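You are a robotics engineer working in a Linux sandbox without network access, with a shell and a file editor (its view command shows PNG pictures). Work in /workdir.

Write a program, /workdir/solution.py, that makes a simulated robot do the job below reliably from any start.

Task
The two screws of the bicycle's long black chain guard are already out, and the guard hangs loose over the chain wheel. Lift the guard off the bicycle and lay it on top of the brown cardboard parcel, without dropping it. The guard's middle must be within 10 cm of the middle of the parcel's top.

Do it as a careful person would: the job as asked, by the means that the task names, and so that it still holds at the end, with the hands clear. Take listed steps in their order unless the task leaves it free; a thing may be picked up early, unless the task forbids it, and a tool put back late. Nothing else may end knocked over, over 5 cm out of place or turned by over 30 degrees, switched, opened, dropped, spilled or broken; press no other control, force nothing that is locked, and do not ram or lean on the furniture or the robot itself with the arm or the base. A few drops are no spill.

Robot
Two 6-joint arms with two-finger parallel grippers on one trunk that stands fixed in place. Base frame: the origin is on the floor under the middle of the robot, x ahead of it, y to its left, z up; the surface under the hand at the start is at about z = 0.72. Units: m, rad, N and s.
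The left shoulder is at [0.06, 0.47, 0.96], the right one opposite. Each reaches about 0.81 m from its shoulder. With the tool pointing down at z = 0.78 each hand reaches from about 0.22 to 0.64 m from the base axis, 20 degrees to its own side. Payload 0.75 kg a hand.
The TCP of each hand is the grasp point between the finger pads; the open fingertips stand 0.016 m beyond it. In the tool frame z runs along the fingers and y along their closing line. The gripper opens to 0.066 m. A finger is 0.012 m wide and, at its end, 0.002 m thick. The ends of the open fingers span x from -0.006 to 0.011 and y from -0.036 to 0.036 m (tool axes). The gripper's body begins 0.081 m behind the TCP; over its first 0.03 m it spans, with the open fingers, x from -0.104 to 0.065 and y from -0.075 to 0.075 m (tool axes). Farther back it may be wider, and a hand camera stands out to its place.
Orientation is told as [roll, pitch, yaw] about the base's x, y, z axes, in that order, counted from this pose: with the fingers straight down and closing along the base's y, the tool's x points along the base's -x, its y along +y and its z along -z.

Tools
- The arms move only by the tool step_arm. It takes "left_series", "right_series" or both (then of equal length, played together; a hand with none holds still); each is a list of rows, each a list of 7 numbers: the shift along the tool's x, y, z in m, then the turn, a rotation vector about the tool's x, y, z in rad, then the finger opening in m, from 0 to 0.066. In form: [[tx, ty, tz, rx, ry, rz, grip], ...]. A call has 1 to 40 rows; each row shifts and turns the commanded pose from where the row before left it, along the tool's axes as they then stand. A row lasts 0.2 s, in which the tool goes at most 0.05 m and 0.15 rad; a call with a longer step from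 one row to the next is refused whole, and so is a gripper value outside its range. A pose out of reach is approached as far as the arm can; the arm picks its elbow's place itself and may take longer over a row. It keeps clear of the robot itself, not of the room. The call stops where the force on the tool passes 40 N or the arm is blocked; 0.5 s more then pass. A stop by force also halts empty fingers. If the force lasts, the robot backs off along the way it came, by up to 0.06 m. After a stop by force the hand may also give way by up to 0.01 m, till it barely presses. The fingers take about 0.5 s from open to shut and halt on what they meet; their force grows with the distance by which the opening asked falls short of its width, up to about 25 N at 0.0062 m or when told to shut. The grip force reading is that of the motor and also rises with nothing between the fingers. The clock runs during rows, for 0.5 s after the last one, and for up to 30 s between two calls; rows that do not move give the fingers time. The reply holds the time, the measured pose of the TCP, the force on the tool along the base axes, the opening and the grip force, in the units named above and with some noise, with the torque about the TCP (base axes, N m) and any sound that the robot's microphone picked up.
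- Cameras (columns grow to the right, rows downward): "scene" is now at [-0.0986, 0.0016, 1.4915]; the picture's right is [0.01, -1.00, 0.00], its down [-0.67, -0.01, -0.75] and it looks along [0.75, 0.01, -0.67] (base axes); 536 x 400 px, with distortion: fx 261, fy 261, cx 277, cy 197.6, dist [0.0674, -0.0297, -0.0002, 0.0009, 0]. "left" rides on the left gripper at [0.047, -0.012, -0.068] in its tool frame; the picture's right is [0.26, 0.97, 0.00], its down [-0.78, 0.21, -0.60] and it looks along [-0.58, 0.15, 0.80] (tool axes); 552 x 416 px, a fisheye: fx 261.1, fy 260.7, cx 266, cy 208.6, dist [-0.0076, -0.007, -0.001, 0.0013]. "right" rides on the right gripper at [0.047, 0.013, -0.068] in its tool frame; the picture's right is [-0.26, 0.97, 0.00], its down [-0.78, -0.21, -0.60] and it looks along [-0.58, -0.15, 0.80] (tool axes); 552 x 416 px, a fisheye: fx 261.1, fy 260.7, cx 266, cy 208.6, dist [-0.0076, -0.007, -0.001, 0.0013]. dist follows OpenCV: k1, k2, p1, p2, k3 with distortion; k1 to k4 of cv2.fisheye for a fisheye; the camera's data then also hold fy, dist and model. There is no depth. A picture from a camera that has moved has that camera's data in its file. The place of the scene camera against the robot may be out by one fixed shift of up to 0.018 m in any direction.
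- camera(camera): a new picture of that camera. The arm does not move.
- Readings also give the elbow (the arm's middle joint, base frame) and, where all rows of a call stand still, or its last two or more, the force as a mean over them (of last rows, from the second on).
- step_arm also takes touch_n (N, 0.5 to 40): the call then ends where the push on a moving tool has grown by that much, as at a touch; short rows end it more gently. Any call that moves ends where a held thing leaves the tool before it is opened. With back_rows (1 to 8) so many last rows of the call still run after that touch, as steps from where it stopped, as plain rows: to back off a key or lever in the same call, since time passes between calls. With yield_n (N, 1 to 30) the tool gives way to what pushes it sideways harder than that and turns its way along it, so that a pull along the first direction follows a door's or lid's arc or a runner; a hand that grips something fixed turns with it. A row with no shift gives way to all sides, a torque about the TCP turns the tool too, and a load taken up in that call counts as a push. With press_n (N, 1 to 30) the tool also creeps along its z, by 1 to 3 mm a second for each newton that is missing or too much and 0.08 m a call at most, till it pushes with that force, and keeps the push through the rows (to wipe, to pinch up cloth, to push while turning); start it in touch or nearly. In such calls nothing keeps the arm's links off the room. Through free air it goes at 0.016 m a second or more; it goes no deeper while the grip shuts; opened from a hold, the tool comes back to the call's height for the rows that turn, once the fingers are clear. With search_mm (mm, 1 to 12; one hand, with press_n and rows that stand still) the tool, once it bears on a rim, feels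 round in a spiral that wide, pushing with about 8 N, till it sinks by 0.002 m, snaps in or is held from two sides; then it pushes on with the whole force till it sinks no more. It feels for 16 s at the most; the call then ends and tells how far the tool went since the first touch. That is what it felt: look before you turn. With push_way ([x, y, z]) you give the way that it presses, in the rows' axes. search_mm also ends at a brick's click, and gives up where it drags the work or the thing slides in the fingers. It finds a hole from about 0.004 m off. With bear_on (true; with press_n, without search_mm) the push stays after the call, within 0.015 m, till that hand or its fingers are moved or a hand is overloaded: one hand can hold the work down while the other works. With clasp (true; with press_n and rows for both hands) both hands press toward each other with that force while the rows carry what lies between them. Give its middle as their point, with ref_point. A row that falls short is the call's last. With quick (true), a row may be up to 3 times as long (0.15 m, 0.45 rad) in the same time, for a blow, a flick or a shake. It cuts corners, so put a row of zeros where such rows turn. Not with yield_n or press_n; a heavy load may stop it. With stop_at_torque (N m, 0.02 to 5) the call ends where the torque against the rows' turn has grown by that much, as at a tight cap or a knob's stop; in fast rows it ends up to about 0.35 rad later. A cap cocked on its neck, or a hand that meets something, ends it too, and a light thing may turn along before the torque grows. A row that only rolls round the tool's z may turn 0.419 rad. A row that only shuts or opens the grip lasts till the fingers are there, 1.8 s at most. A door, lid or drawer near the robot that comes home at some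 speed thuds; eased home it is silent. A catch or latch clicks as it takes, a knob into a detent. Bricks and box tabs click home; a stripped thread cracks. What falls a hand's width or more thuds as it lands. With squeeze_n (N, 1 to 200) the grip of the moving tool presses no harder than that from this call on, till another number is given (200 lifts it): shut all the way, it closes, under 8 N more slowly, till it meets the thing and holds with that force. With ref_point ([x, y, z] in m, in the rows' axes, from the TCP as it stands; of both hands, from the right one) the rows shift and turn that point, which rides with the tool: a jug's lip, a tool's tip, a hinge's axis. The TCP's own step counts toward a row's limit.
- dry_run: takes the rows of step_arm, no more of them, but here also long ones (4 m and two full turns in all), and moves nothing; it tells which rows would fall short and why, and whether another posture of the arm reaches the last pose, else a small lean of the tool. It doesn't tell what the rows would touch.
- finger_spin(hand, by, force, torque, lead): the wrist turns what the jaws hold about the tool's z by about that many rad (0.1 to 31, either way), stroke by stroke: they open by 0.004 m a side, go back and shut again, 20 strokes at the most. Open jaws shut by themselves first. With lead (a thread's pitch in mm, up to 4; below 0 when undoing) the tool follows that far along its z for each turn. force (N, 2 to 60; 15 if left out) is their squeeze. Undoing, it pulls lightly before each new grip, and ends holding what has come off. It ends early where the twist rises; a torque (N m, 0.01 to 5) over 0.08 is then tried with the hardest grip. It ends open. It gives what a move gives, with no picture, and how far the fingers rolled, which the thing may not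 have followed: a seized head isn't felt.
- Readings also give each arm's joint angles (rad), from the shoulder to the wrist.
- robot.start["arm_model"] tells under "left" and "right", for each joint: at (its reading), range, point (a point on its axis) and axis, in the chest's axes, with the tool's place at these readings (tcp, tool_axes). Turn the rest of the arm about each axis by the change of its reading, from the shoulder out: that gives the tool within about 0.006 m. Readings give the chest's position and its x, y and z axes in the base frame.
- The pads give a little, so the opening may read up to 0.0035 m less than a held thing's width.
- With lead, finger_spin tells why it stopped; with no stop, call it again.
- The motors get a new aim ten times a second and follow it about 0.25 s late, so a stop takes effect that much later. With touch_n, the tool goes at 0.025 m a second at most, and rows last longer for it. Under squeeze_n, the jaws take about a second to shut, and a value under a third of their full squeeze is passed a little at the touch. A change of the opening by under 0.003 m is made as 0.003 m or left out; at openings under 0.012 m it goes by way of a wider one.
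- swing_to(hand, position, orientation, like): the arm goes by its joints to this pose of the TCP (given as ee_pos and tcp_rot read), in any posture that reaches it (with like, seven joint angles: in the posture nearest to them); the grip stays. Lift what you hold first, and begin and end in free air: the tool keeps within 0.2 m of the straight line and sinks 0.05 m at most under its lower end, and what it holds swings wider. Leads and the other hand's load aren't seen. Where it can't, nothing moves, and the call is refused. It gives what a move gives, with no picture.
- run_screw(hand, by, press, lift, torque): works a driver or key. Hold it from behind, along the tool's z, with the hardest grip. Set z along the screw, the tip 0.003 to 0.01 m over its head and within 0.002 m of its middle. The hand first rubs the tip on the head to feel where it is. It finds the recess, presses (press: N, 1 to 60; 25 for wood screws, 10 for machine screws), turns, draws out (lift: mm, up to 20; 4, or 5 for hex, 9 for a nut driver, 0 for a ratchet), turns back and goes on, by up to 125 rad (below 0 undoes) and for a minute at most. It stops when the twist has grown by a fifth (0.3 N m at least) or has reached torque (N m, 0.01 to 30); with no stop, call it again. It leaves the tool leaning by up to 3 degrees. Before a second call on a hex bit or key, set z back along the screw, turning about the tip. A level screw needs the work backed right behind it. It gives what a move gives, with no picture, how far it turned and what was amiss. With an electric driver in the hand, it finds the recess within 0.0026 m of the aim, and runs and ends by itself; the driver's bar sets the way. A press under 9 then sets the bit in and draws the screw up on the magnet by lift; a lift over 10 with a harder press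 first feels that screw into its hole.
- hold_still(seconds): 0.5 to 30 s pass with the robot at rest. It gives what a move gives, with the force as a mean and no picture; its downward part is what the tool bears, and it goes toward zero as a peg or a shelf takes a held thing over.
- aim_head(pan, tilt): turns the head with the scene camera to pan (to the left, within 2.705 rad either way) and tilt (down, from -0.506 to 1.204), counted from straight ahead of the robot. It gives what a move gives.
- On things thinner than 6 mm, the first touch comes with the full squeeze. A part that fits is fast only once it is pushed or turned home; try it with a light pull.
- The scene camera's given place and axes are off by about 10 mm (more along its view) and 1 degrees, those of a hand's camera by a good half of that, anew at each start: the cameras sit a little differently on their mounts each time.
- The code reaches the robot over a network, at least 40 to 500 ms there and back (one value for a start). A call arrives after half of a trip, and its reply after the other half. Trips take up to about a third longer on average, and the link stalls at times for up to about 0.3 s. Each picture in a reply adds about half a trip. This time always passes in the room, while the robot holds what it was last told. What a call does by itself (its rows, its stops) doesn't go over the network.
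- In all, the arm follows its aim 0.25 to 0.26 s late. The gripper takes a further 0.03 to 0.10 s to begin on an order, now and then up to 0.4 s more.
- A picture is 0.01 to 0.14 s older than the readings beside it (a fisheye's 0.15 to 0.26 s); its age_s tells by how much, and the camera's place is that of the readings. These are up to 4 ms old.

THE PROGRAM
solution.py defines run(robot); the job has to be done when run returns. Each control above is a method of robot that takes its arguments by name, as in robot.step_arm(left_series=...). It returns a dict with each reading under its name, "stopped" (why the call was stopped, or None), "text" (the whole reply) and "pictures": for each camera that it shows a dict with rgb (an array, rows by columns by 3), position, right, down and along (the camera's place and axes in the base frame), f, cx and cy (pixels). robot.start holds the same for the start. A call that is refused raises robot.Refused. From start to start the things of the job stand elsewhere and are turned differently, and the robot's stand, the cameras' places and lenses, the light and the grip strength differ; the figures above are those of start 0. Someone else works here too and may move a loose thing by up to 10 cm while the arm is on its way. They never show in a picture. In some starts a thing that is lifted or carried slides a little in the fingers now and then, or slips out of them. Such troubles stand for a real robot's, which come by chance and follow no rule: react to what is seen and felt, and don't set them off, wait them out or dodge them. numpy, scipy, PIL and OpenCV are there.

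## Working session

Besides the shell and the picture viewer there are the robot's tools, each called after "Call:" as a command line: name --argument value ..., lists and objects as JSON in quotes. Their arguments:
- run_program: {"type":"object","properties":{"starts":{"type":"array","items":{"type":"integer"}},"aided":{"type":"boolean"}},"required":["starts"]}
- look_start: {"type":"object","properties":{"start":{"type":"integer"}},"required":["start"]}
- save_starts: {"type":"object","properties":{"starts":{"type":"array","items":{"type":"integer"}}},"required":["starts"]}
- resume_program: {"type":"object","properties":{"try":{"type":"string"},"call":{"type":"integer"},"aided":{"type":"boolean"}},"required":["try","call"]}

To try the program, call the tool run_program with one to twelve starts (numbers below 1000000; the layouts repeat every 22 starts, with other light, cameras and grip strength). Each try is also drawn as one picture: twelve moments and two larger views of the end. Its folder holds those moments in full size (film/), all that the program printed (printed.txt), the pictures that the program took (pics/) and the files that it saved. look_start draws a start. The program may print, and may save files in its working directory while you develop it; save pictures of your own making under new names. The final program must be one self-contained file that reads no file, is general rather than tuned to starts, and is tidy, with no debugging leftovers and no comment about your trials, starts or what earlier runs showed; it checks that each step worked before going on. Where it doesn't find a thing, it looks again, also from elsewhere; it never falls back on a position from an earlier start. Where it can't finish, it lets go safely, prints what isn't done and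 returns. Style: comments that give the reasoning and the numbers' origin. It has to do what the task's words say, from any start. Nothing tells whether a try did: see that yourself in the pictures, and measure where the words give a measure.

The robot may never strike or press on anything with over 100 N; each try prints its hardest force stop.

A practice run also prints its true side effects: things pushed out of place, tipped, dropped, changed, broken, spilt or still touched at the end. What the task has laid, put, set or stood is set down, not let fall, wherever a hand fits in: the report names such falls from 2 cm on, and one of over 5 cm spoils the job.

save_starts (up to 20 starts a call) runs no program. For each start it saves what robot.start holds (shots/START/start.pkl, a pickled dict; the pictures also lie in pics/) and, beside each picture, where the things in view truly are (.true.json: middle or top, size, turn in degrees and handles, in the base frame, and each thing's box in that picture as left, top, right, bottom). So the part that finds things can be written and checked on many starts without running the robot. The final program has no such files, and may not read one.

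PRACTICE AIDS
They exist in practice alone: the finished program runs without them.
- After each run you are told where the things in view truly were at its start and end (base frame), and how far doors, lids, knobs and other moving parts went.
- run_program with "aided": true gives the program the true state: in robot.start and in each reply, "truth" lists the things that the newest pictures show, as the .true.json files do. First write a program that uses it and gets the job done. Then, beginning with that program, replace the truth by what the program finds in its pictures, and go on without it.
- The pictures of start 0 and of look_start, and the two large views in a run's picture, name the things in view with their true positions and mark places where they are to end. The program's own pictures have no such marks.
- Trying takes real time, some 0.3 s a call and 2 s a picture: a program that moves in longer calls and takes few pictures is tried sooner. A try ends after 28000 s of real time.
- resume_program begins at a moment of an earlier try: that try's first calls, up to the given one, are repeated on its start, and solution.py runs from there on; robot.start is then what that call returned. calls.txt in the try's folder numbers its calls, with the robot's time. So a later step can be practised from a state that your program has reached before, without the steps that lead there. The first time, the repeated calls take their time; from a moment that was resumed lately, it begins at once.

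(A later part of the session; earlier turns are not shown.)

Call:
run_program --starts '[1179,1180,1181,1182,1183,1184,1185,1186,1187,1188,1189,1190]'

```text
start 1179: the program ran to its end; ended at 177 s after 80 calls; force stops 0; side effects: none; picture: runs/145_start1179/film.png
truly, at the start (base frame, m): chain guard middle [0.705, 0.223, 1.022], turned -92.0 degrees; parcel middle [0.526, -0.08, 0.795], turned -2.0 degrees; stand catch middle [0.68, 0.631, 1.092], turned to -0.0 degrees (shut 0.0, open 90.0); rear guard bracket middle [0.699, 0.337, 1.11], turned to 0.0 degrees (shut 0.0, open 0.0); front wheel middle [0.722, -0.521, 1.063], turned to -0.6 degrees (shut 0.0, open 360.0); rear sprocket middle [0.715, 0.597, 1.112], turned to -2.3 degrees (shut 0.0, open 360.0); right pedal middle [0.612, 0.232, 0.942], turned to 0.0 degrees (shut 0.0, open 360.0)
truly, at the end (base frame, m): chain guard middle [0.549, -0.074, 0.885], turned 130.0 degrees; parcel middle [0.526, -0.08, 0.795], turned -2.0 degrees; stand catch middle [0.68, 0.631, 1.092], turned to -0.0 degrees (shut 0.0, open 90.0); rear guard bracket middle [0.699, 0.337, 1.11], turned to -0.0 degrees (shut 0.0, open 0.0); front wheel middle [0.722, -0.521, 1.062], turned to -0.6 degrees (shut 0.0, open 360.0); rear sprocket middle [0.715, 0.597, 1.112], turned to -4.1 degrees (shut 0.0, open 360.0)
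truly, parts that move: stand catch turns from 0 (shut) to 90 (open) degrees: -0 at the start, -0 to -0 on the way, -0 at the end; rear guard bracket turns from 0 (shut) to 0 (open) degrees: 0 at the start, 0 to 0 on the way, -0 at the end; front wheel turns from 0 (shut) to 360 (open) degrees: -0.6 at the start, -0.6 to -0.6 on the way, -0.6 at the end; rear sprocket turns from 0 (shut) to 360 (open) degrees: -2.3 at the start, -4.2 to -2.3 on the way, -4.1 at the end; right pedal turns from 0 (shut) to 360 (open) degrees: 0 at the start, 0 to 0 on the way, 0 at the end; rear brake stirrup slides from 0 (shut) to 4 (open) mm: -0 at the start, -0 to -0 on the way, -0 at the end; pedal crank turns from 0 (shut) to 360 (open) degrees: -1 at the start, -1.8 to -1 on the way, -1.7 at the end; rear wheel turns from 0 (shut) to 360 (open) degrees: 0 at the start, 0 to 0 on the way, 0 at the end
The guard lies on the parcel.

start 1180: the program ran to its end; ended at 115 s after 53 calls; force stops 0; side effects: none; picture: runs/145_start1180/film.png
truly, at the start (base frame, m): chain guard middle [0.555, 0.073, 1.022], turned -92.0 degrees; parcel middle [0.414, -0.124, 0.795], turned 162.0 degrees; stand catch middle [0.53, 0.481, 1.092], turned to -0.0 degrees (shut 0.0, open 90.0); rear sprocket middle [0.565, 0.447, 1.112], turned to -2.3 degrees (shut 0.0, open 360.0); rear wheel middle [0.612, 0.447, 1.112], turned to 0.0 degrees (shut 0.0, open 360.0); front wheel middle [0.572, -0.671, 1.063], turned to -0.6 degrees (shut 0.0, open 360.0); rear guard bracket middle [0.549, 0.187, 1.11], turned to 0.0 degrees (shut 0.0, open 0.0); long brake rod middle [0.589, -0.235, 1.269], slid to -0.0 (shut -0.001, open 0.005); bicycle stand middle [0.611, 0.43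, 0.887], turned to -0.0 degrees (shut 0.0, open 72.0)
truly, at the end (base frame, m): chain guard middle [0.373, -0.084, 0.885], turned -92.0 degrees; parcel middle [0.414, -0.124, 0.795], turned 162.0 degrees; stand catch middle [0.53, 0.481, 1.092], turned to -0.0 degrees (shut 0.0, open 90.0); rear sprocket middle [0.565, 0.447, 1.113], turned to -4.7 degrees (shut 0.0, open 360.0); rear wheel middle [0.612, 0.447, 1.112], turned to 0.0 degrees (shut 0.0, open 360.0); front wheel middle [0.572, -0.671, 1.063], turned to -0.6 degrees (shut 0.0, open 360.0); front brake stirrup middle [0.589, -0.498, 1.407], slid to -0.0 (shut 0.0, open 0.004); rear guard bracket middle [0.55, 0.187, 1.11], turned to -0.0 degrees (shut 0.0, open 0.0); long brake rod middle [0.589, -0.235, 1.269], slid to -0.0 (shut -0.001, open 0.005); front guard bracket middle [0.558, -0.15, 1.087], turned to 0.0 degrees (shut 0.0, open 0.0); bicycle stand middle [0.611, 0.43, 0.887], turned to -0.0 degrees (shut 0.0, open 72.0)
truly, parts that move: stand catch turns from 0 (shut) to 90 (open) degrees: -0 at the start, -0 to -0 on the way, -0 at the end; rear sprocket turns from 0 (shut) to 360 (open) degrees: -2.3 at the start, -4.7 to -2.3 on the way, -4.7 at the end; rear wheel turns from 0 (shut) to 360 (open) degrees: 0 at the start, 0 to 0 on the way, 0 at the end; front wheel turns from 0 (shut) to 360 (open) degrees: -0.6 at the start, -0.6 to -0.6 on the way, -0.6 at the end; rear guard bracket turns from 0 (shut) to 0 (open) degrees: 0 at the start, 0 to 0 on the way, -0 at the end; long brake rod slides from -1 (shut) to 5 (open) mm: -0 at the start, -0 to -0 on the way, -0 at the end; bicycle stand turns from 0 (shut) to 72 (open) degrees: -0 at the start, -0 to -0 on the way, -0 at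 the end; right pedal turns from 0 (shut) to 360 (open) degrees: 0 at the start, 0 to 0 on the way, 0 at the end
The guard lies on the parcel.

start 1181: the program ran to its end; ended at 119 s after 55 calls; force stops 0; side effects: none; picture: runs/145_start1181/film.png
truly, at the start (base frame, m): chain guard middle [0.555, 0.273, 1.022], turned -92.0 degrees; parcel middle [0.485, 0.047, 0.795], turned -37.0 degrees; rear guard bracket middle [0.549, 0.387, 1.11], turned to 0.0 degrees (shut 0.0, open 0.0); front wheel middle [0.572, -0.471, 1.063], turned to -0.6 degrees (shut 0.0, open 360.0); rear sprocket middle [0.565, 0.647, 1.112], turned to -2.3 degrees (shut 0.0, open 360.0); right pedal middle [0.462, 0.282, 0.942], turned to 0.0 degrees (shut 0.0, open 360.0); rear wheel middle [0.612, 0.647, 1.112], turned to 0.0 degrees (shut 0.0, open 360.0); rear brake stirrup middle [0.609, 0.292, 1.053], slid to -0.0 (shut 0.0, open 0.004); front brake stirrup middle [0.589, -0.298, 1.407], slid to -0.0 (shut 0.0, open 0.004); flat screwdriver middle [0.356, -0.524, 0.731], turned -30.0 degrees; bicycle middle [0.612, 0.374, 1.34], turned -90.0 degrees; bicycle stand middle [0.611, 0.63, 0.887], turned to -0.0 degrees (shut 0.0, open 72.0); rear guard screw middle [0.35, -0.35, 0.727], turned -90.0 degrees; pedal crank middle [0.599, 0.147, 1.058], turned to -1.0 degrees (shut 0.0, open 360.0)
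truly, at the end (base frame, m): chain guard middle [0.465, 0.058, 0.885], turned -66.0 degrees; parcel middle [0.485, 0.047, 0.795], turned -37.0 degrees; rear guard bracket middle [0.55, 0.388, 1.11], turned to -0.0 degrees (shut 0.0, open 0.0); front wheel middle [0.572, -0.471, 1.063], turned to -0.6 degrees (shut 0.0, open 360.0); rear sprocket middle [0.565, 0.647, 1.113], turned to -4.2 degrees (shut 0.0, open 360.0); right pedal middle [0.462, 0.28, 0.94], turned to 0.0 degrees (shut 0.0, open 360.0); rear wheel middle [0.612, 0.647, 1.112], turned to 0.0 degrees (shut 0.0, open 360.0); rear brake stirrup middle [0.61, 0.292, 1.053], slid to -0.0 (shut 0.0, open 0.004); spray bottle trigger middle [0.43, -0.783, 0.945], turned to -0.0 degrees (shut 0.0, open 20.0); front brake stirrup middle [0.59, -0.298, 1.407], slid to -0.0 (shut 0.0, open 0.004); flat screwdriver middle [0.356, -0.524, 0.731], turned -30.0 degrees; bicycle middle [0.613, 0.374, 1.34], turned -90.0 degrees; front guard screw middle [0.35, -0.4, 0.727], turned -90.0 degrees
truly, parts that move: rear guard bracket turns from 0 (shut) to 0 (open) degrees: 0 at the start, 0 to 0 on the way, -0 at the end; front wheel turns from 0 (shut) to 360 (open) degrees: -0.6 at the start, -0.6 to -0.6 on the way, -0.6 at the end; rear sprocket turns from 0 (shut) to 360 (open) degrees: -2.3 at the start, -4.2 to -2.3 on the way, -4.2 at the end; right pedal turns from 0 (shut) to 360 (open) degrees: 0 at the start, 0 to 0 on the way, 0 at the end; rear wheel turns from 0 (shut) to 360 (open) degrees: 0 at the start, 0 to 0 on the way, 0 at the end; rear brake stirrup slides from 0 (shut) to 4 (open) mm: -0 at the start, -0 to -0 on the way, -0 at the end; front brake stirrup slides from 0 (shut) to 4 (open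) mm: -0 at the start, -0 to -0 on the way, -0 at the end; bicycle stand turns from 0 (shut) to 72 (open) degrees: -0 at the start, -0 to -0 on the way, -0 at the end
The guard lies on the parcel.

start 1182: the program ran to its end; ended at 124 s after 51 calls; force stops 0; side effects: none; picture: runs/145_start1182/film.png
truly, at the start (base frame, m): chain guard middle [0.555, 0.273, 1.022], turned -92.0 degrees; parcel middle [0.385, 0.05, 0.795], turned -116.0 degrees; rear guard bracket middle [0.549, 0.387, 1.11], turned to 0.0 degrees (shut 0.0, open 0.0); front wheel middle [0.572, -0.471, 1.063], turned to -0.6 degrees (shut 0.0, open 360.0); rear sprocket middle [0.565, 0.647, 1.112], turned to -2.3 degrees (shut 0.0, open 360.0); right pedal middle [0.462, 0.282, 0.942], turned to 0.0 degrees (shut 0.0, open 360.0); rear wheel middle [0.612, 0.647, 1.112], turned to 0.0 degrees (shut 0.0, open 360.0); rear brake stirrup middle [0.609, 0.292, 1.053], slid to -0.0 (shut 0.0, open 0.004); front brake stirrup middle [0.589, -0.298, 1.407], slid to -0.0 (shut 0.0, open 0.004); flat screwdriver middle [0.356, -0.524, 0.731], turned -30.0 degrees; bicycle middle [0.612, 0.374, 1.34], turned -90.0 degrees; bicycle stand middle [0.611, 0.63, 0.887], turned to -0.0 degrees (shut 0.0, open 72.0)
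truly, at the end (base frame, m): chain guard middle [0.395, 0.055, 0.885], turned -81.0 degrees; parcel middle [0.385, 0.05, 0.795], turned -116.0 degrees; rear guard bracket middle [0.55, 0.387, 1.11], turned to -0.0 degrees (shut 0.0, open 0.0); front wheel middle [0.572, -0.471, 1.063], turned to -0.6 degrees (shut 0.0, open 360.0); rear sprocket middle [0.565, 0.647, 1.113], turned to -4.3 degrees (shut 0.0, open 360.0); right pedal middle [0.462, 0.28, 0.94], turned to 0.0 degrees (shut 0.0, open 360.0); rear wheel middle [0.612, 0.647, 1.112], turned to 0.0 degrees (shut 0.0, open 360.0); rear brake stirrup middle [0.61, 0.292, 1.053], slid to -0.0 (shut 0.0, open 0.004); spray bottle trigger middle [0.43, -0.783, 0.945], turned to -0.0 degrees (shut 0.0, open 20.0); front brake stirrup middle [0.589, -0.298, 1.407], slid to -0.0 (shut 0.0, open 0.004); flat screwdriver middle [0.356, -0.524, 0.731], turned -30.0 degrees; front guard screw middle [0.35, -0.4, 0.727], turned -90.0 degrees; bicycle middle [0.612, 0.374, 1.34], turned -90.0 degrees; rear guard screw middle [0.35, -0.35, 0.727], turned -90.0 degrees
truly, parts that move: rear guard bracket turns from 0 (shut) to 0 (open) degrees: 0 at the start, 0 to 0 on the way, -0 at the end; front wheel turns from 0 (shut) to 360 (open) degrees: -0.6 at the start, -0.6 to -0.6 on the way, -0.6 at the end; rear sprocket turns from 0 (shut) to 360 (open) degrees: -2.3 at the start, -4.3 to -2.3 on the way, -4.3 at the end; right pedal turns from 0 (shut) to 360 (open) degrees: 0 at the start, 0 to 0 on the way, 0 at the end; rear wheel turns from 0 (shut) to 360 (open) degrees: 0 at the start, 0 to 0 on the way, 0 at the end; rear brake stirrup slides from 0 (shut) to 4 (open) mm: -0 at the start, -0 to -0 on the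 way, -0 at the end; front brake stirrup slides from 0 (shut) to 4 (open) mm: -0 at the start, -0 to -0 on the way, -0 at the end; bicycle stand turns from 0 (shut) to 72 (open) degrees: -0 at the start, -0 to -0 on the way, -0 at the end
The guard lies on the parcel.

start 1183: the program ran to its end; ended at 202 s after 82 calls; force stops 3, the hardest at 40 N; side effects: none; picture: runs/145_start1183/film.png
truly, at the start (base frame, m): chain guard middle [0.655, 0.173, 1.022], turned -92.0 degrees; parcel middle [0.558, -0.226, 0.795], turned 41.0 degrees; stand catch middle [0.63, 0.581, 1.092], turned to -0.0 degrees (shut 0.0, open 90.0); rear sprocket middle [0.665, 0.547, 1.112], turned to -2.3 degrees (shut 0.0, open 360.0); front wheel middle [0.672, -0.571, 1.063], turned to -0.6 degrees (shut 0.0, open 360.0); rear guard bracket middle [0.649, 0.287, 1.11], turned to 0.0 degrees (shut 0.0, open 0.0); rear wheel middle [0.712, 0.547, 1.112], turned to 0.0 degrees (shut 0.0, open 360.0); right pedal middle [0.562, 0.182, 0.942], turned to 0.0 degrees (shut 0.0, open 360.0)
truly, at the end (base frame, m): chain guard middle [0.578, -0.237, 0.885], turned 97.0 degrees; parcel middle [0.558, -0.226, 0.795], turned 41.0 degrees; front wheel middle [0.672, -0.571, 1.062], turned to -0.6 degrees (shut 0.0, open 360.0); rear guard bracket middle [0.65, 0.287, 1.11], turned to -0.0 degrees (shut 0.0, open 0.0); rear wheel middle [0.712, 0.547, 1.112], turned to 0.0 degrees (shut 0.0, open 360.0)
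truly, parts that move: stand catch turns from 0 (shut) to 90 (open) degrees: -0 at the start, -0 to -0 on the way, -0 at the end; rear sprocket turns from 0 (shut) to 360 (open) degrees: -2.3 at the start, -4.4 to -2.3 on the way, -4.4 at the end; front wheel turns from 0 (shut) to 360 (open) degrees: -0.6 at the start, -0.6 to -0.6 on the way, -0.6 at the end; rear guard bracket turns from 0 (shut) to 0 (open) degrees: 0 at the start, 0 to 0 on the way, -0 at the end; rear wheel turns from 0 (shut) to 360 (open) degrees: 0 at the start, 0 to 0 on the way, 0 at the end; right pedal turns from 0 (shut) to 360 (open) degrees: 0 at the start, 0 to 0 on the way, 0 at the end; rear brake stirrup slides from 0 (shut) to 4 (open) mm: -0 at the start, -0 to -0 on the way, -0 at the end; bicycle stand turns from 0 (shut) to 72 (open) degrees: -0 at the start, -0 to -0 on the way, -0 at the end
The guard lies on the parcel.

start 1184: the program ran to its end; ended at 176 s after 75 calls; force stops 0; side effects: none; picture: runs/145_start1184/film.png
truly, at the start (base frame, m): chain guard middle [0.655, 0.173, 1.022], turned -92.0 degrees; parcel middle [0.495, -0.238, 0.795], turned 21.0 degrees; stand catch middle [0.63, 0.581, 1.092], turned to -0.0 degrees (shut 0.0, open 90.0); rear sprocket middle [0.665, 0.547, 1.112], turned to -2.3 degrees (shut 0.0, open 360.0); rear guard bracket middle [0.649, 0.287, 1.11], turned to 0.0 degrees (shut 0.0, open 0.0); front wheel middle [0.672, -0.571, 1.063], turned to -0.6 degrees (shut 0.0, open 360.0); rear wheel middle [0.712, 0.547, 1.112], turned to 0.0 degrees (shut 0.0, open 360.0); right pedal middle [0.562, 0.182, 0.942], turned to 0.0 degrees (shut 0.0, open 360.0)
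truly, at the end (base frame, m): chain guard middle [0.486, -0.275, 0.885], turned 34.0 degrees; parcel middle [0.495, -0.238, 0.795], turned 21.0 degrees; front wheel middle [0.672, -0.571, 1.063], turned to -0.6 degrees (shut 0.0, open 360.0); rear guard bracket middle [0.65, 0.288, 1.11], turned to -0.0 degrees (shut 0.0, open 0.0); rear wheel middle [0.712, 0.547, 1.112], turned to 0.0 degrees (shut 0.0, open 360.0)
truly, parts that move: stand catch turns from 0 (shut) to 90 (open) degrees: -0 at the start, -0 to -0 on the way, -0 at the end; rear sprocket turns from 0 (shut) to 360 (open) degrees: -2.3 at the start, -19.2 to -2.3 on the way, -19.2 at the end; rear guard bracket turns from 0 (shut) to 0 (open) degrees: 0 at the start, 0 to 0 on the way, -0 at the end; front wheel turns from 0 (shut) to 360 (open) degrees: -0.6 at the start, -0.6 to -0.6 on the way, -0.6 at the end; rear wheel turns from 0 (shut) to 360 (open) degrees: 0 at the start, 0 to 0 on the way, 0 at the end; right pedal turns from 0 (shut) to 360 (open) degrees: 0 at the start, 0 to 0 on the way, 0 at the end; rear brake stirrup slides from 0 (shut) to 4 (open) mm: -0 at the start, -0 to -0 on the way, -0 at the end; bicycle stand turns from 0 (shut) to 72 (open) degrees: -0 at the start, -0 to -0 on the way, -0 at the end
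The guard lies on the parcel.

start 1185: the program ran to its end; ended at 215 s after 81 calls; force stops 3, the hardest at 40 N; side effects: none; picture: runs/145_start1185/film.png
truly, at the start (base frame, m): chain guard middle [0.605, 0.073, 1.022], turned -92.0 degrees; parcel middle [0.477, -0.249, 0.795], turned -102.0 degrees; stand catch middle [0.58, 0.481, 1.092], turned to -0.0 degrees (shut 0.0, open 90.0); rear sprocket middle [0.615, 0.447, 1.112], turned to -2.3 degrees (shut 0.0, open 360.0); rear wheel middle [0.662, 0.447, 1.112], turned to 0.0 degrees (shut 0.0, open 360.0); front wheel middle [0.622, -0.671, 1.063], turned to -0.6 degrees (shut 0.0, open 360.0); rear guard bracket middle [0.599, 0.187, 1.11], turned to 0.0 degrees (shut 0.0, open 0.0); front brake stirrup middle [0.639, -0.498, 1.407], slid to -0.0 (shut 0.0, open 0.004); long brake rod middle [0.639, -0.235, 1.269], slid to -0.0 (shut -0.001, open 0.005); upper bell crank middle [0.64, -0.375, 1.423], turned to -0.0 degrees (shut -3.0, open 15.0)
truly, at the end (base frame, m): chain guard middle [0.492, -0.23, 0.885], turned -163.0 degrees; parcel middle [0.477, -0.249, 0.795], turned -102.0 degrees; rear sprocket middle [0.615, 0.447, 1.112], turned to -5.7 degrees (shut 0.0, open 360.0); rear wheel middle [0.662, 0.447, 1.112], turned to 0.0 degrees (shut 0.0, open 360.0); front wheel middle [0.621, -0.671, 1.062], turned to -0.6 degrees (shut 0.0, open 360.0); front brake stirrup middle [0.638, -0.498, 1.406], slid to -0.0 (shut 0.0, open 0.004); rear guard bracket middle [0.599, 0.187, 1.11], turned to -0.0 degrees (shut 0.0, open 0.0); long brake rod middle [0.639, -0.235, 1.269], slid to -0.0 (shut -0.001, open 0.005); upper bell crank middle [0.64, -0.375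, 1.423], turned to -0.0 degrees (shut -3.0, open 15.0)
truly, parts that move: stand catch turns from 0 (shut) to 90 (open) degrees: -0 at the start, -0 to -0 on the way, -0 at the end; rear sprocket turns from 0 (shut) to 360 (open) degrees: -2.3 at the start, -5.7 to -2.3 on the way, -5.7 at the end; rear wheel turns from 0 (shut) to 360 (open) degrees: 0 at the start, 0 to 0 on the way, 0 at the end; front wheel turns from 0 (shut) to 360 (open) degrees: -0.6 at the start, -0.6 to -0.6 on the way, -0.6 at the end; rear guard bracket turns from 0 (shut) to 0 (open) degrees: 0 at the start, 0 to 0 on the way, -0 at the end; front brake stirrup slides from 0 (shut) to 4 (open) mm: -0 at the start, -0 to -0 on the way, -0 at the end; long brake rod slides from -1 (shut) to 5 (open) mm: -0 at the start, -0 to -0 on the way, -0 at the end; upper bell crank turns from -3 (shut) to 15 (open) degrees: -0 at the start, -0 to -0 on the way, -0 at the end
The guard lies on the parcel.

start 1186: the program ran to its end; ended at 190 s after 83 calls; force stops 1, the hardest at 40 N; side effects: none; picture: runs/145_start1186/film.png
truly, at the start (base frame, m): chain guard middle [0.705, 0.223, 1.022], turned -92.0 degrees; parcel middle [0.552, -0.071, 0.795], turned -156.0 degrees; stand catch middle [0.68, 0.631, 1.092], turned to -0.0 degrees (shut 0.0, open 90.0); rear guard bracket middle [0.699, 0.337, 1.11], turned to 0.0 degrees (shut 0.0, open 0.0); rear sprocket middle [0.715, 0.597, 1.112], turned to -2.3 degrees (shut 0.0, open 360.0); front wheel middle [0.722, -0.521, 1.063], turned to -0.6 degrees (shut 0.0, open 360.0); right pedal middle [0.612, 0.232, 0.942], turned to 0.0 degrees (shut 0.0, open 360.0)
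truly, at the end (base frame, m): chain guard middle [0.559, -0.046, 0.885], turned 171.0 degrees; parcel middle [0.552, -0.071, 0.795], turned -156.0 degrees; stand catch middle [0.68, 0.631, 1.092], turned to -0.0 degrees (shut 0.0, open 90.0); rear guard bracket middle [0.7, 0.337, 1.11], turned to -0.0 degrees (shut 0.0, open 0.0); front wheel middle [0.722, -0.521, 1.062], turned to -0.6 degrees (shut 0.0, open 360.0); rear sprocket middle [0.715, 0.597, 1.113], turned to -4.7 degrees (shut 0.0, open 360.0)
truly, parts that move: stand catch turns from 0 (shut) to 90 (open) degrees: -0 at the start, -0 to -0 on the way, -0 at the end; rear guard bracket turns from 0 (shut) to 0 (open) degrees: 0 at the start, 0 to 0 on the way, -0 at the end; rear sprocket turns from 0 (shut) to 360 (open) degrees: -2.3 at the start, -4.7 to -2.3 on the way, -4.7 at the end; front wheel turns from 0 (shut) to 360 (open) degrees: -0.6 at the start, -0.6 to -0.6 on the way, -0.6 at the end; right pedal turns from 0 (shut) to 360 (open) degrees: 0 at the start, 0 to 0 on the way, 0 at the end; rear brake stirrup slides from 0 (shut) to 4 (open) mm: -0 at the start, -0 to -0 on the way, -0 at the end; rear wheel turns from 0 (shut) to 360 (open) degrees: 0 at the start, 0 to 0 on the way, 0 at the end; pedal crank turns from 0 (shut) to 360 (open) degrees: -1 at the start, -2 to -1 on the way, -1.9 at the end
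The guard lies on the parcel.

start 1187: the program ran to its end; ended at 135 s after 54 calls; force stops 0; side effects: none; picture: runs/145_start1187/film.png
truly, at the start (base frame, m): chain guard middle [0.555, 0.273, 1.022], turned -92.0 degrees; parcel middle [0.385, 0.036, 0.795], turned -44.0 degrees; rear guard bracket middle [0.549, 0.387, 1.11], turned to 0.0 degrees (shut 0.0, open 0.0); front wheel middle [0.572, -0.471, 1.063], turned to -0.6 degrees (shut 0.0, open 360.0); rear sprocket middle [0.565, 0.647, 1.112], turned to -2.3 degrees (shut 0.0, open 360.0); right pedal middle [0.462, 0.282, 0.942], turned to 0.0 degrees (shut 0.0, open 360.0); rear wheel middle [0.612, 0.647, 1.112], turned to 0.0 degrees (shut 0.0, open 360.0); rear brake stirrup middle [0.609, 0.292, 1.053], slid to -0.0 (shut 0.0, open 0.004); front brake stirrup middle [0.589, -0.298, 1.407], slid to -0.0 (shut 0.0, open 0.004); flat screwdriver middle [0.356, -0.524, 0.731], turned -30.0 degrees; bicycle middle [0.612, 0.374, 1.34], turned -90.0 degrees; bicycle stand middle [0.611, 0.63, 0.887], turned to -0.0 degrees (shut 0.0, open 72.0)
truly, at the end (base frame, m): chain guard middle [0.362, 0.028, 0.885], turned -86.0 degrees; parcel middle [0.385, 0.036, 0.795], turned -44.0 degrees; rear guard bracket middle [0.55, 0.387, 1.11], turned to -0.0 degrees (shut 0.0, open 0.0); front wheel middle [0.572, -0.471, 1.063], turned to -0.6 degrees (shut 0.0, open 360.0); rear sprocket middle [0.565, 0.647, 1.113], turned to -4.3 degrees (shut 0.0, open 360.0); right pedal middle [0.462, 0.28, 0.94], turned to 0.0 degrees (shut 0.0, open 360.0); rear wheel middle [0.612, 0.647, 1.112], turned to 0.0 degrees (shut 0.0, open 360.0); rear brake stirrup middle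 [0.61, 0.292, 1.053], slid to -0.0 (shut 0.0, open 0.004); flat screwdriver middle [0.356, -0.524, 0.731], turned -30.0 degrees; bicycle middle [0.613, 0.374, 1.34], turned -90.0 degrees; front guard screw middle [0.35, -0.4, 0.727], turned -90.0 degrees; rear guard screw middle [0.35, -0.35, 0.727], turned -90.0 degrees
truly, parts that move: rear guard bracket turns from 0 (shut) to 0 (open) degrees: 0 at the start, 0 to 0 on the way, -0 at the end; front wheel turns from 0 (shut) to 360 (open) degrees: -0.6 at the start, -0.6 to -0.6 on the way, -0.6 at the end; rear sprocket turns from 0 (shut) to 360 (open) degrees: -2.3 at the start, -4.3 to -2.3 on the way, -4.3 at the end; right pedal turns from 0 (shut) to 360 (open) degrees: 0 at the start, 0 to 0 on the way, 0 at the end; rear wheel turns from 0 (shut) to 360 (open) degrees: 0 at the start, 0 to 0 on the way, 0 at the end; rear brake stirrup slides from 0 (shut) to 4 (open) mm: -0 at the start, -0 to -0 on the way, -0 at the end; front brake stirrup slides from 0 (shut) to 4 (open) mm: -0 at the start, -0 to -0 on the way, -0 at the end; bicycle stand turns from 0 (shut) to 72 (open) degrees: -0 at the start, -0 to -0 on the way, -0 at the end
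The guard lies on the parcel.

start 1188: the program ran to its end; ended at 125 s after 51 calls; force stops 0; side effects: none; picture: runs/145_start1188/film.png
truly, at the start (base frame, m): chain guard middle [0.605, 0.323, 1.022], turned -92.0 degrees; parcel middle [0.441, -0.056, 0.795], turned 61.0 degrees; rear guard bracket middle [0.599, 0.437, 1.11], turned to 0.0 degrees (shut 0.0, open 0.0); right pedal middle [0.512, 0.332, 0.942], turned to 0.0 degrees (shut 0.0, open 360.0); front wheel middle [0.622, -0.421, 1.063], turned to -0.6 degrees (shut 0.0, open 360.0); rear sprocket middle [0.615, 0.697, 1.112], turned to -2.3 degrees (shut 0.0, open 360.0); rear brake stirrup middle [0.659, 0.342, 1.053], slid to -0.0 (shut 0.0, open 0.004); rear wheel middle [0.662, 0.697, 1.112], turned to 0.0 degrees (shut 0.0, open 360.0); flat screwdriver middle [0.406, -0.474, 0.731], turned -30.0 degrees
truly, at the end (base frame, m): chain guard middle [0.439, -0.058, 0.885], turned -108.0 degrees; parcel middle [0.441, -0.056, 0.795], turned 61.0 degrees; rear guard bracket middle [0.6, 0.437, 1.11], turned to -0.0 degrees (shut 0.0, open 0.0); front wheel middle [0.622, -0.421, 1.063], turned to -0.6 degrees (shut 0.0, open 360.0); right pedal middle [0.512, 0.33, 0.94], turned to 0.0 degrees (shut 0.0, open 360.0); rear brake stirrup middle [0.659, 0.342, 1.053], slid to -0.0 (shut 0.0, open 0.004); flat screwdriver middle [0.406, -0.474, 0.731], turned -30.0 degrees; rear wheel middle [0.662, 0.697, 1.112], turned to 0.0 degrees (shut 0.0, open 360.0)
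truly, parts that move: rear guard bracket turns from 0 (shut) to 0 (open) degrees: 0 at the start, 0 to 0 on the way, -0 at the end; right pedal turns from 0 (shut) to 360 (open) degrees: 0 at the start, 0 to 0 on the way, 0 at the end; front wheel turns from 0 (shut) to 360 (open) degrees: -0.6 at the start, -0.6 to -0.6 on the way, -0.6 at the end; rear sprocket turns from 0 (shut) to 360 (open) degrees: -2.3 at the start, -4.4 to -2.3 on the way, -4.4 at the end; rear brake stirrup slides from 0 (shut) to 4 (open) mm: -0 at the start, -0 to -0 on the way, -0 at the end; rear wheel turns from 0 (shut) to 360 (open) degrees: 0 at the start, 0 to 0 on the way, 0 at the end; pedal crank turns from 0 (shut) to 360 (open) degrees: -1 at the start, -1.8 to -1 on the way, -1.8 at the end; long brake rod slides from -1 (shut) to 5 (open) mm: -0 at the start, -0 to -0 on the way, -0 at the end
The guard lies on the parcel.

start 1189: the program ran to its end; ended at 182 s after 81 calls; force stops 3, the hardest at 40 N; side effects: none; picture: runs/145_start1189/film.png
truly, at the start (base frame, m): chain guard middle [0.555, 0.073, 1.022], turned -92.0 degrees; parcel middle [0.374, -0.302, 0.795], turned 119.0 degrees; stand catch middle [0.53, 0.481, 1.092], turned to -0.0 degrees (shut 0.0, open 90.0); rear sprocket middle [0.565, 0.447, 1.112], turned to -2.3 degrees (shut 0.0, open 360.0); rear wheel middle [0.612, 0.447, 1.112], turned to 0.0 degrees (shut 0.0, open 360.0); front wheel middle [0.572, -0.671, 1.063], turned to -0.6 degrees (shut 0.0, open 360.0); rear guard bracket middle [0.549, 0.187, 1.11], turned to 0.0 degrees (shut 0.0, open 0.0); front brake stirrup middle [0.589, -0.498, 1.407], slid to -0.0 (shut 0.0, open 0.004); long brake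 rod middle [0.589, -0.235, 1.269], slid to -0.0 (shut -0.001, open 0.005); upper bell crank middle [0.59, -0.375, 1.423], turned to -0.0 degrees (shut -3.0, open 15.0); bicycle stand middle [0.611, 0.43, 0.887], turned to -0.0 degrees (shut 0.0, open 72.0)
truly, at the end (base frame, m): chain guard middle [0.392, -0.284, 0.885], turned 73.0 degrees; parcel middle [0.374, -0.302, 0.795], turned 119.0 degrees; rear wheel middle [0.612, 0.447, 1.112], turned to 0.0 degrees (shut 0.0, open 360.0); front wheel middle [0.572, -0.671, 1.063], turned to -0.6 degrees (shut 0.0, open 360.0); front brake stirrup middle [0.589, -0.498, 1.407], slid to -0.0 (shut 0.0, open 0.004); long brake rod middle [0.589, -0.235, 1.269], slid to -0.0 (shut -0.001, open 0.005); rear guard bracket middle [0.55, 0.188, 1.11], turned to -0.0 degrees (shut 0.0, open 0.0); upper bell crank middle [0.591, -0.374, 1.423], turned to -0.0 degrees (shut -3.0, open 15.0); front guard bracket middle [0.558, -0.15, 1.087], turned to 0.0 degrees (shut 0.0, open 0.0); bicycle stand middle [0.611, 0.43, 0.887], turned to -0.0 degrees (shut 0.0, open 72.0)
truly, parts that move: stand catch turns from 0 (shut) to 90 (open) degrees: -0 at the start, -0 to -0 on the way, -0 at the end; rear sprocket turns from 0 (shut) to 360 (open) degrees: -2.3 at the start, -6.1 to -2.3 on the way, -6.1 at the end; rear wheel turns from 0 (shut) to 360 (open) degrees: 0 at the start, 0 to 0 on the way, 0 at the end; front wheel turns from 0 (shut) to 360 (open) degrees: -0.6 at the start, -0.6 to -0.6 on the way, -0.6 at the end; rear guard bracket turns from 0 (shut) to 0 (open) degrees: 0 at the start, 0 to 0 on the way, -0 at the end; front brake stirrup slides from 0 (shut) to 4 (open) mm: -0 at the start, -0 to -0 on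 the way, -0 at the end; long brake rod slides from -1 (shut) to 5 (open) mm: -0 at the start, -0 to -0 on the way, -0 at the end; upper bell crank turns from -3 (shut) to 15 (open) degrees: -0 at the start, -0 to -0 on the way, -0 at the end
The guard lies on the parcel.

start 1190: the program ran to its end; ended at 119 s after 54 calls; force stops 0; side effects: none; picture: runs/145_start1190/film.png
truly, at the start (base frame, m): chain guard middle [0.555, 0.273, 1.022], turned -92.0 degrees; parcel middle [0.486, -0.033, 0.795], turned 112.0 degrees; rear guard bracket middle [0.549, 0.387, 1.11], turned to 0.0 degrees (shut 0.0, open 0.0); front wheel middle [0.572, -0.471, 1.063], turned to -0.6 degrees (shut 0.0, open 360.0); rear sprocket middle [0.565, 0.647, 1.112], turned to -2.3 degrees (shut 0.0, open 360.0); right pedal middle [0.462, 0.282, 0.942], turned to 0.0 degrees (shut 0.0, open 360.0); rear wheel middle [0.612, 0.647, 1.112], turned to 0.0 degrees (shut 0.0, open 360.0); rear brake stirrup middle [0.609, 0.292, 1.053], slid to -0.0 (shut 0.0, open 0.004); front brake stirrup middle [0.589, -0.298, 1.407], slid to -0.0 (shut 0.0, open 0.004); flat screwdriver middle [0.356, -0.524, 0.731], turned -30.0 degrees; bicycle middle [0.612, 0.374, 1.34], turned -90.0 degrees; bicycle stand middle [0.611, 0.63, 0.887], turned to -0.0 degrees (shut 0.0, open 72.0)
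truly, at the end (base frame, m): chain guard middle [0.476, -0.065, 0.885], turned -157.0 degrees; parcel middle [0.486, -0.033, 0.795], turned 112.0 degrees; rear guard bracket middle [0.55, 0.387, 1.11], turned to -0.0 degrees (shut 0.0, open 0.0); front wheel middle [0.572, -0.471, 1.063], turned to -0.6 degrees (shut 0.0, open 360.0); rear sprocket middle [0.565, 0.647, 1.113], turned to -4.5 degrees (shut 0.0, open 360.0); right pedal middle [0.462, 0.28, 0.94], turned to 0.0 degrees (shut 0.0, open 360.0); rear wheel middle [0.612, 0.647, 1.112], turned to 0.0 degrees (shut 0.0, open 360.0); rear brake stirrup middle [0.61, 0.292, 1.053], slid to -0.0 (shut 0.0, open 0.004); front brake stirrup middle [0.59, -0.298, 1.407], slid to -0.0 (shut 0.0, open 0.004); flat screwdriver middle [0.356, -0.524, 0.731], turned -30.0 degrees; bicycle middle [0.613, 0.374, 1.34], turned -90.0 degrees
truly, parts that move: rear guard bracket turns from 0 (shut) to 0 (open) degrees: 0 at the start, 0 to 0 on the way, -0 at the end; front wheel turns from 0 (shut) to 360 (open) degrees: -0.6 at the start, -0.6 to -0.6 on the way, -0.6 at the end; rear sprocket turns from 0 (shut) to 360 (open) degrees: -2.3 at the start, -4.5 to -2.3 on the way, -4.5 at the end; right pedal turns from 0 (shut) to 360 (open) degrees: 0 at the start, 0 to 0 on the way, 0 at the end; rear wheel turns from 0 (shut) to 360 (open) degrees: 0 at the start, 0 to 0 on the way, 0 at the end; rear brake stirrup slides from 0 (shut) to 4 (open) mm: -0 at the start, -0 to -0 on the way, -0 at the end; front brake stirrup slides from 0 (shut) to 4 (open) mm: -0 at the start, -0 to -0 on the way, -0 at the end; bicycle stand turns from 0 (shut) to 72 (open) degrees: -0 at the start, -0 to -0 on the way, -0 at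 the end
The guard lies on the parcel.
```

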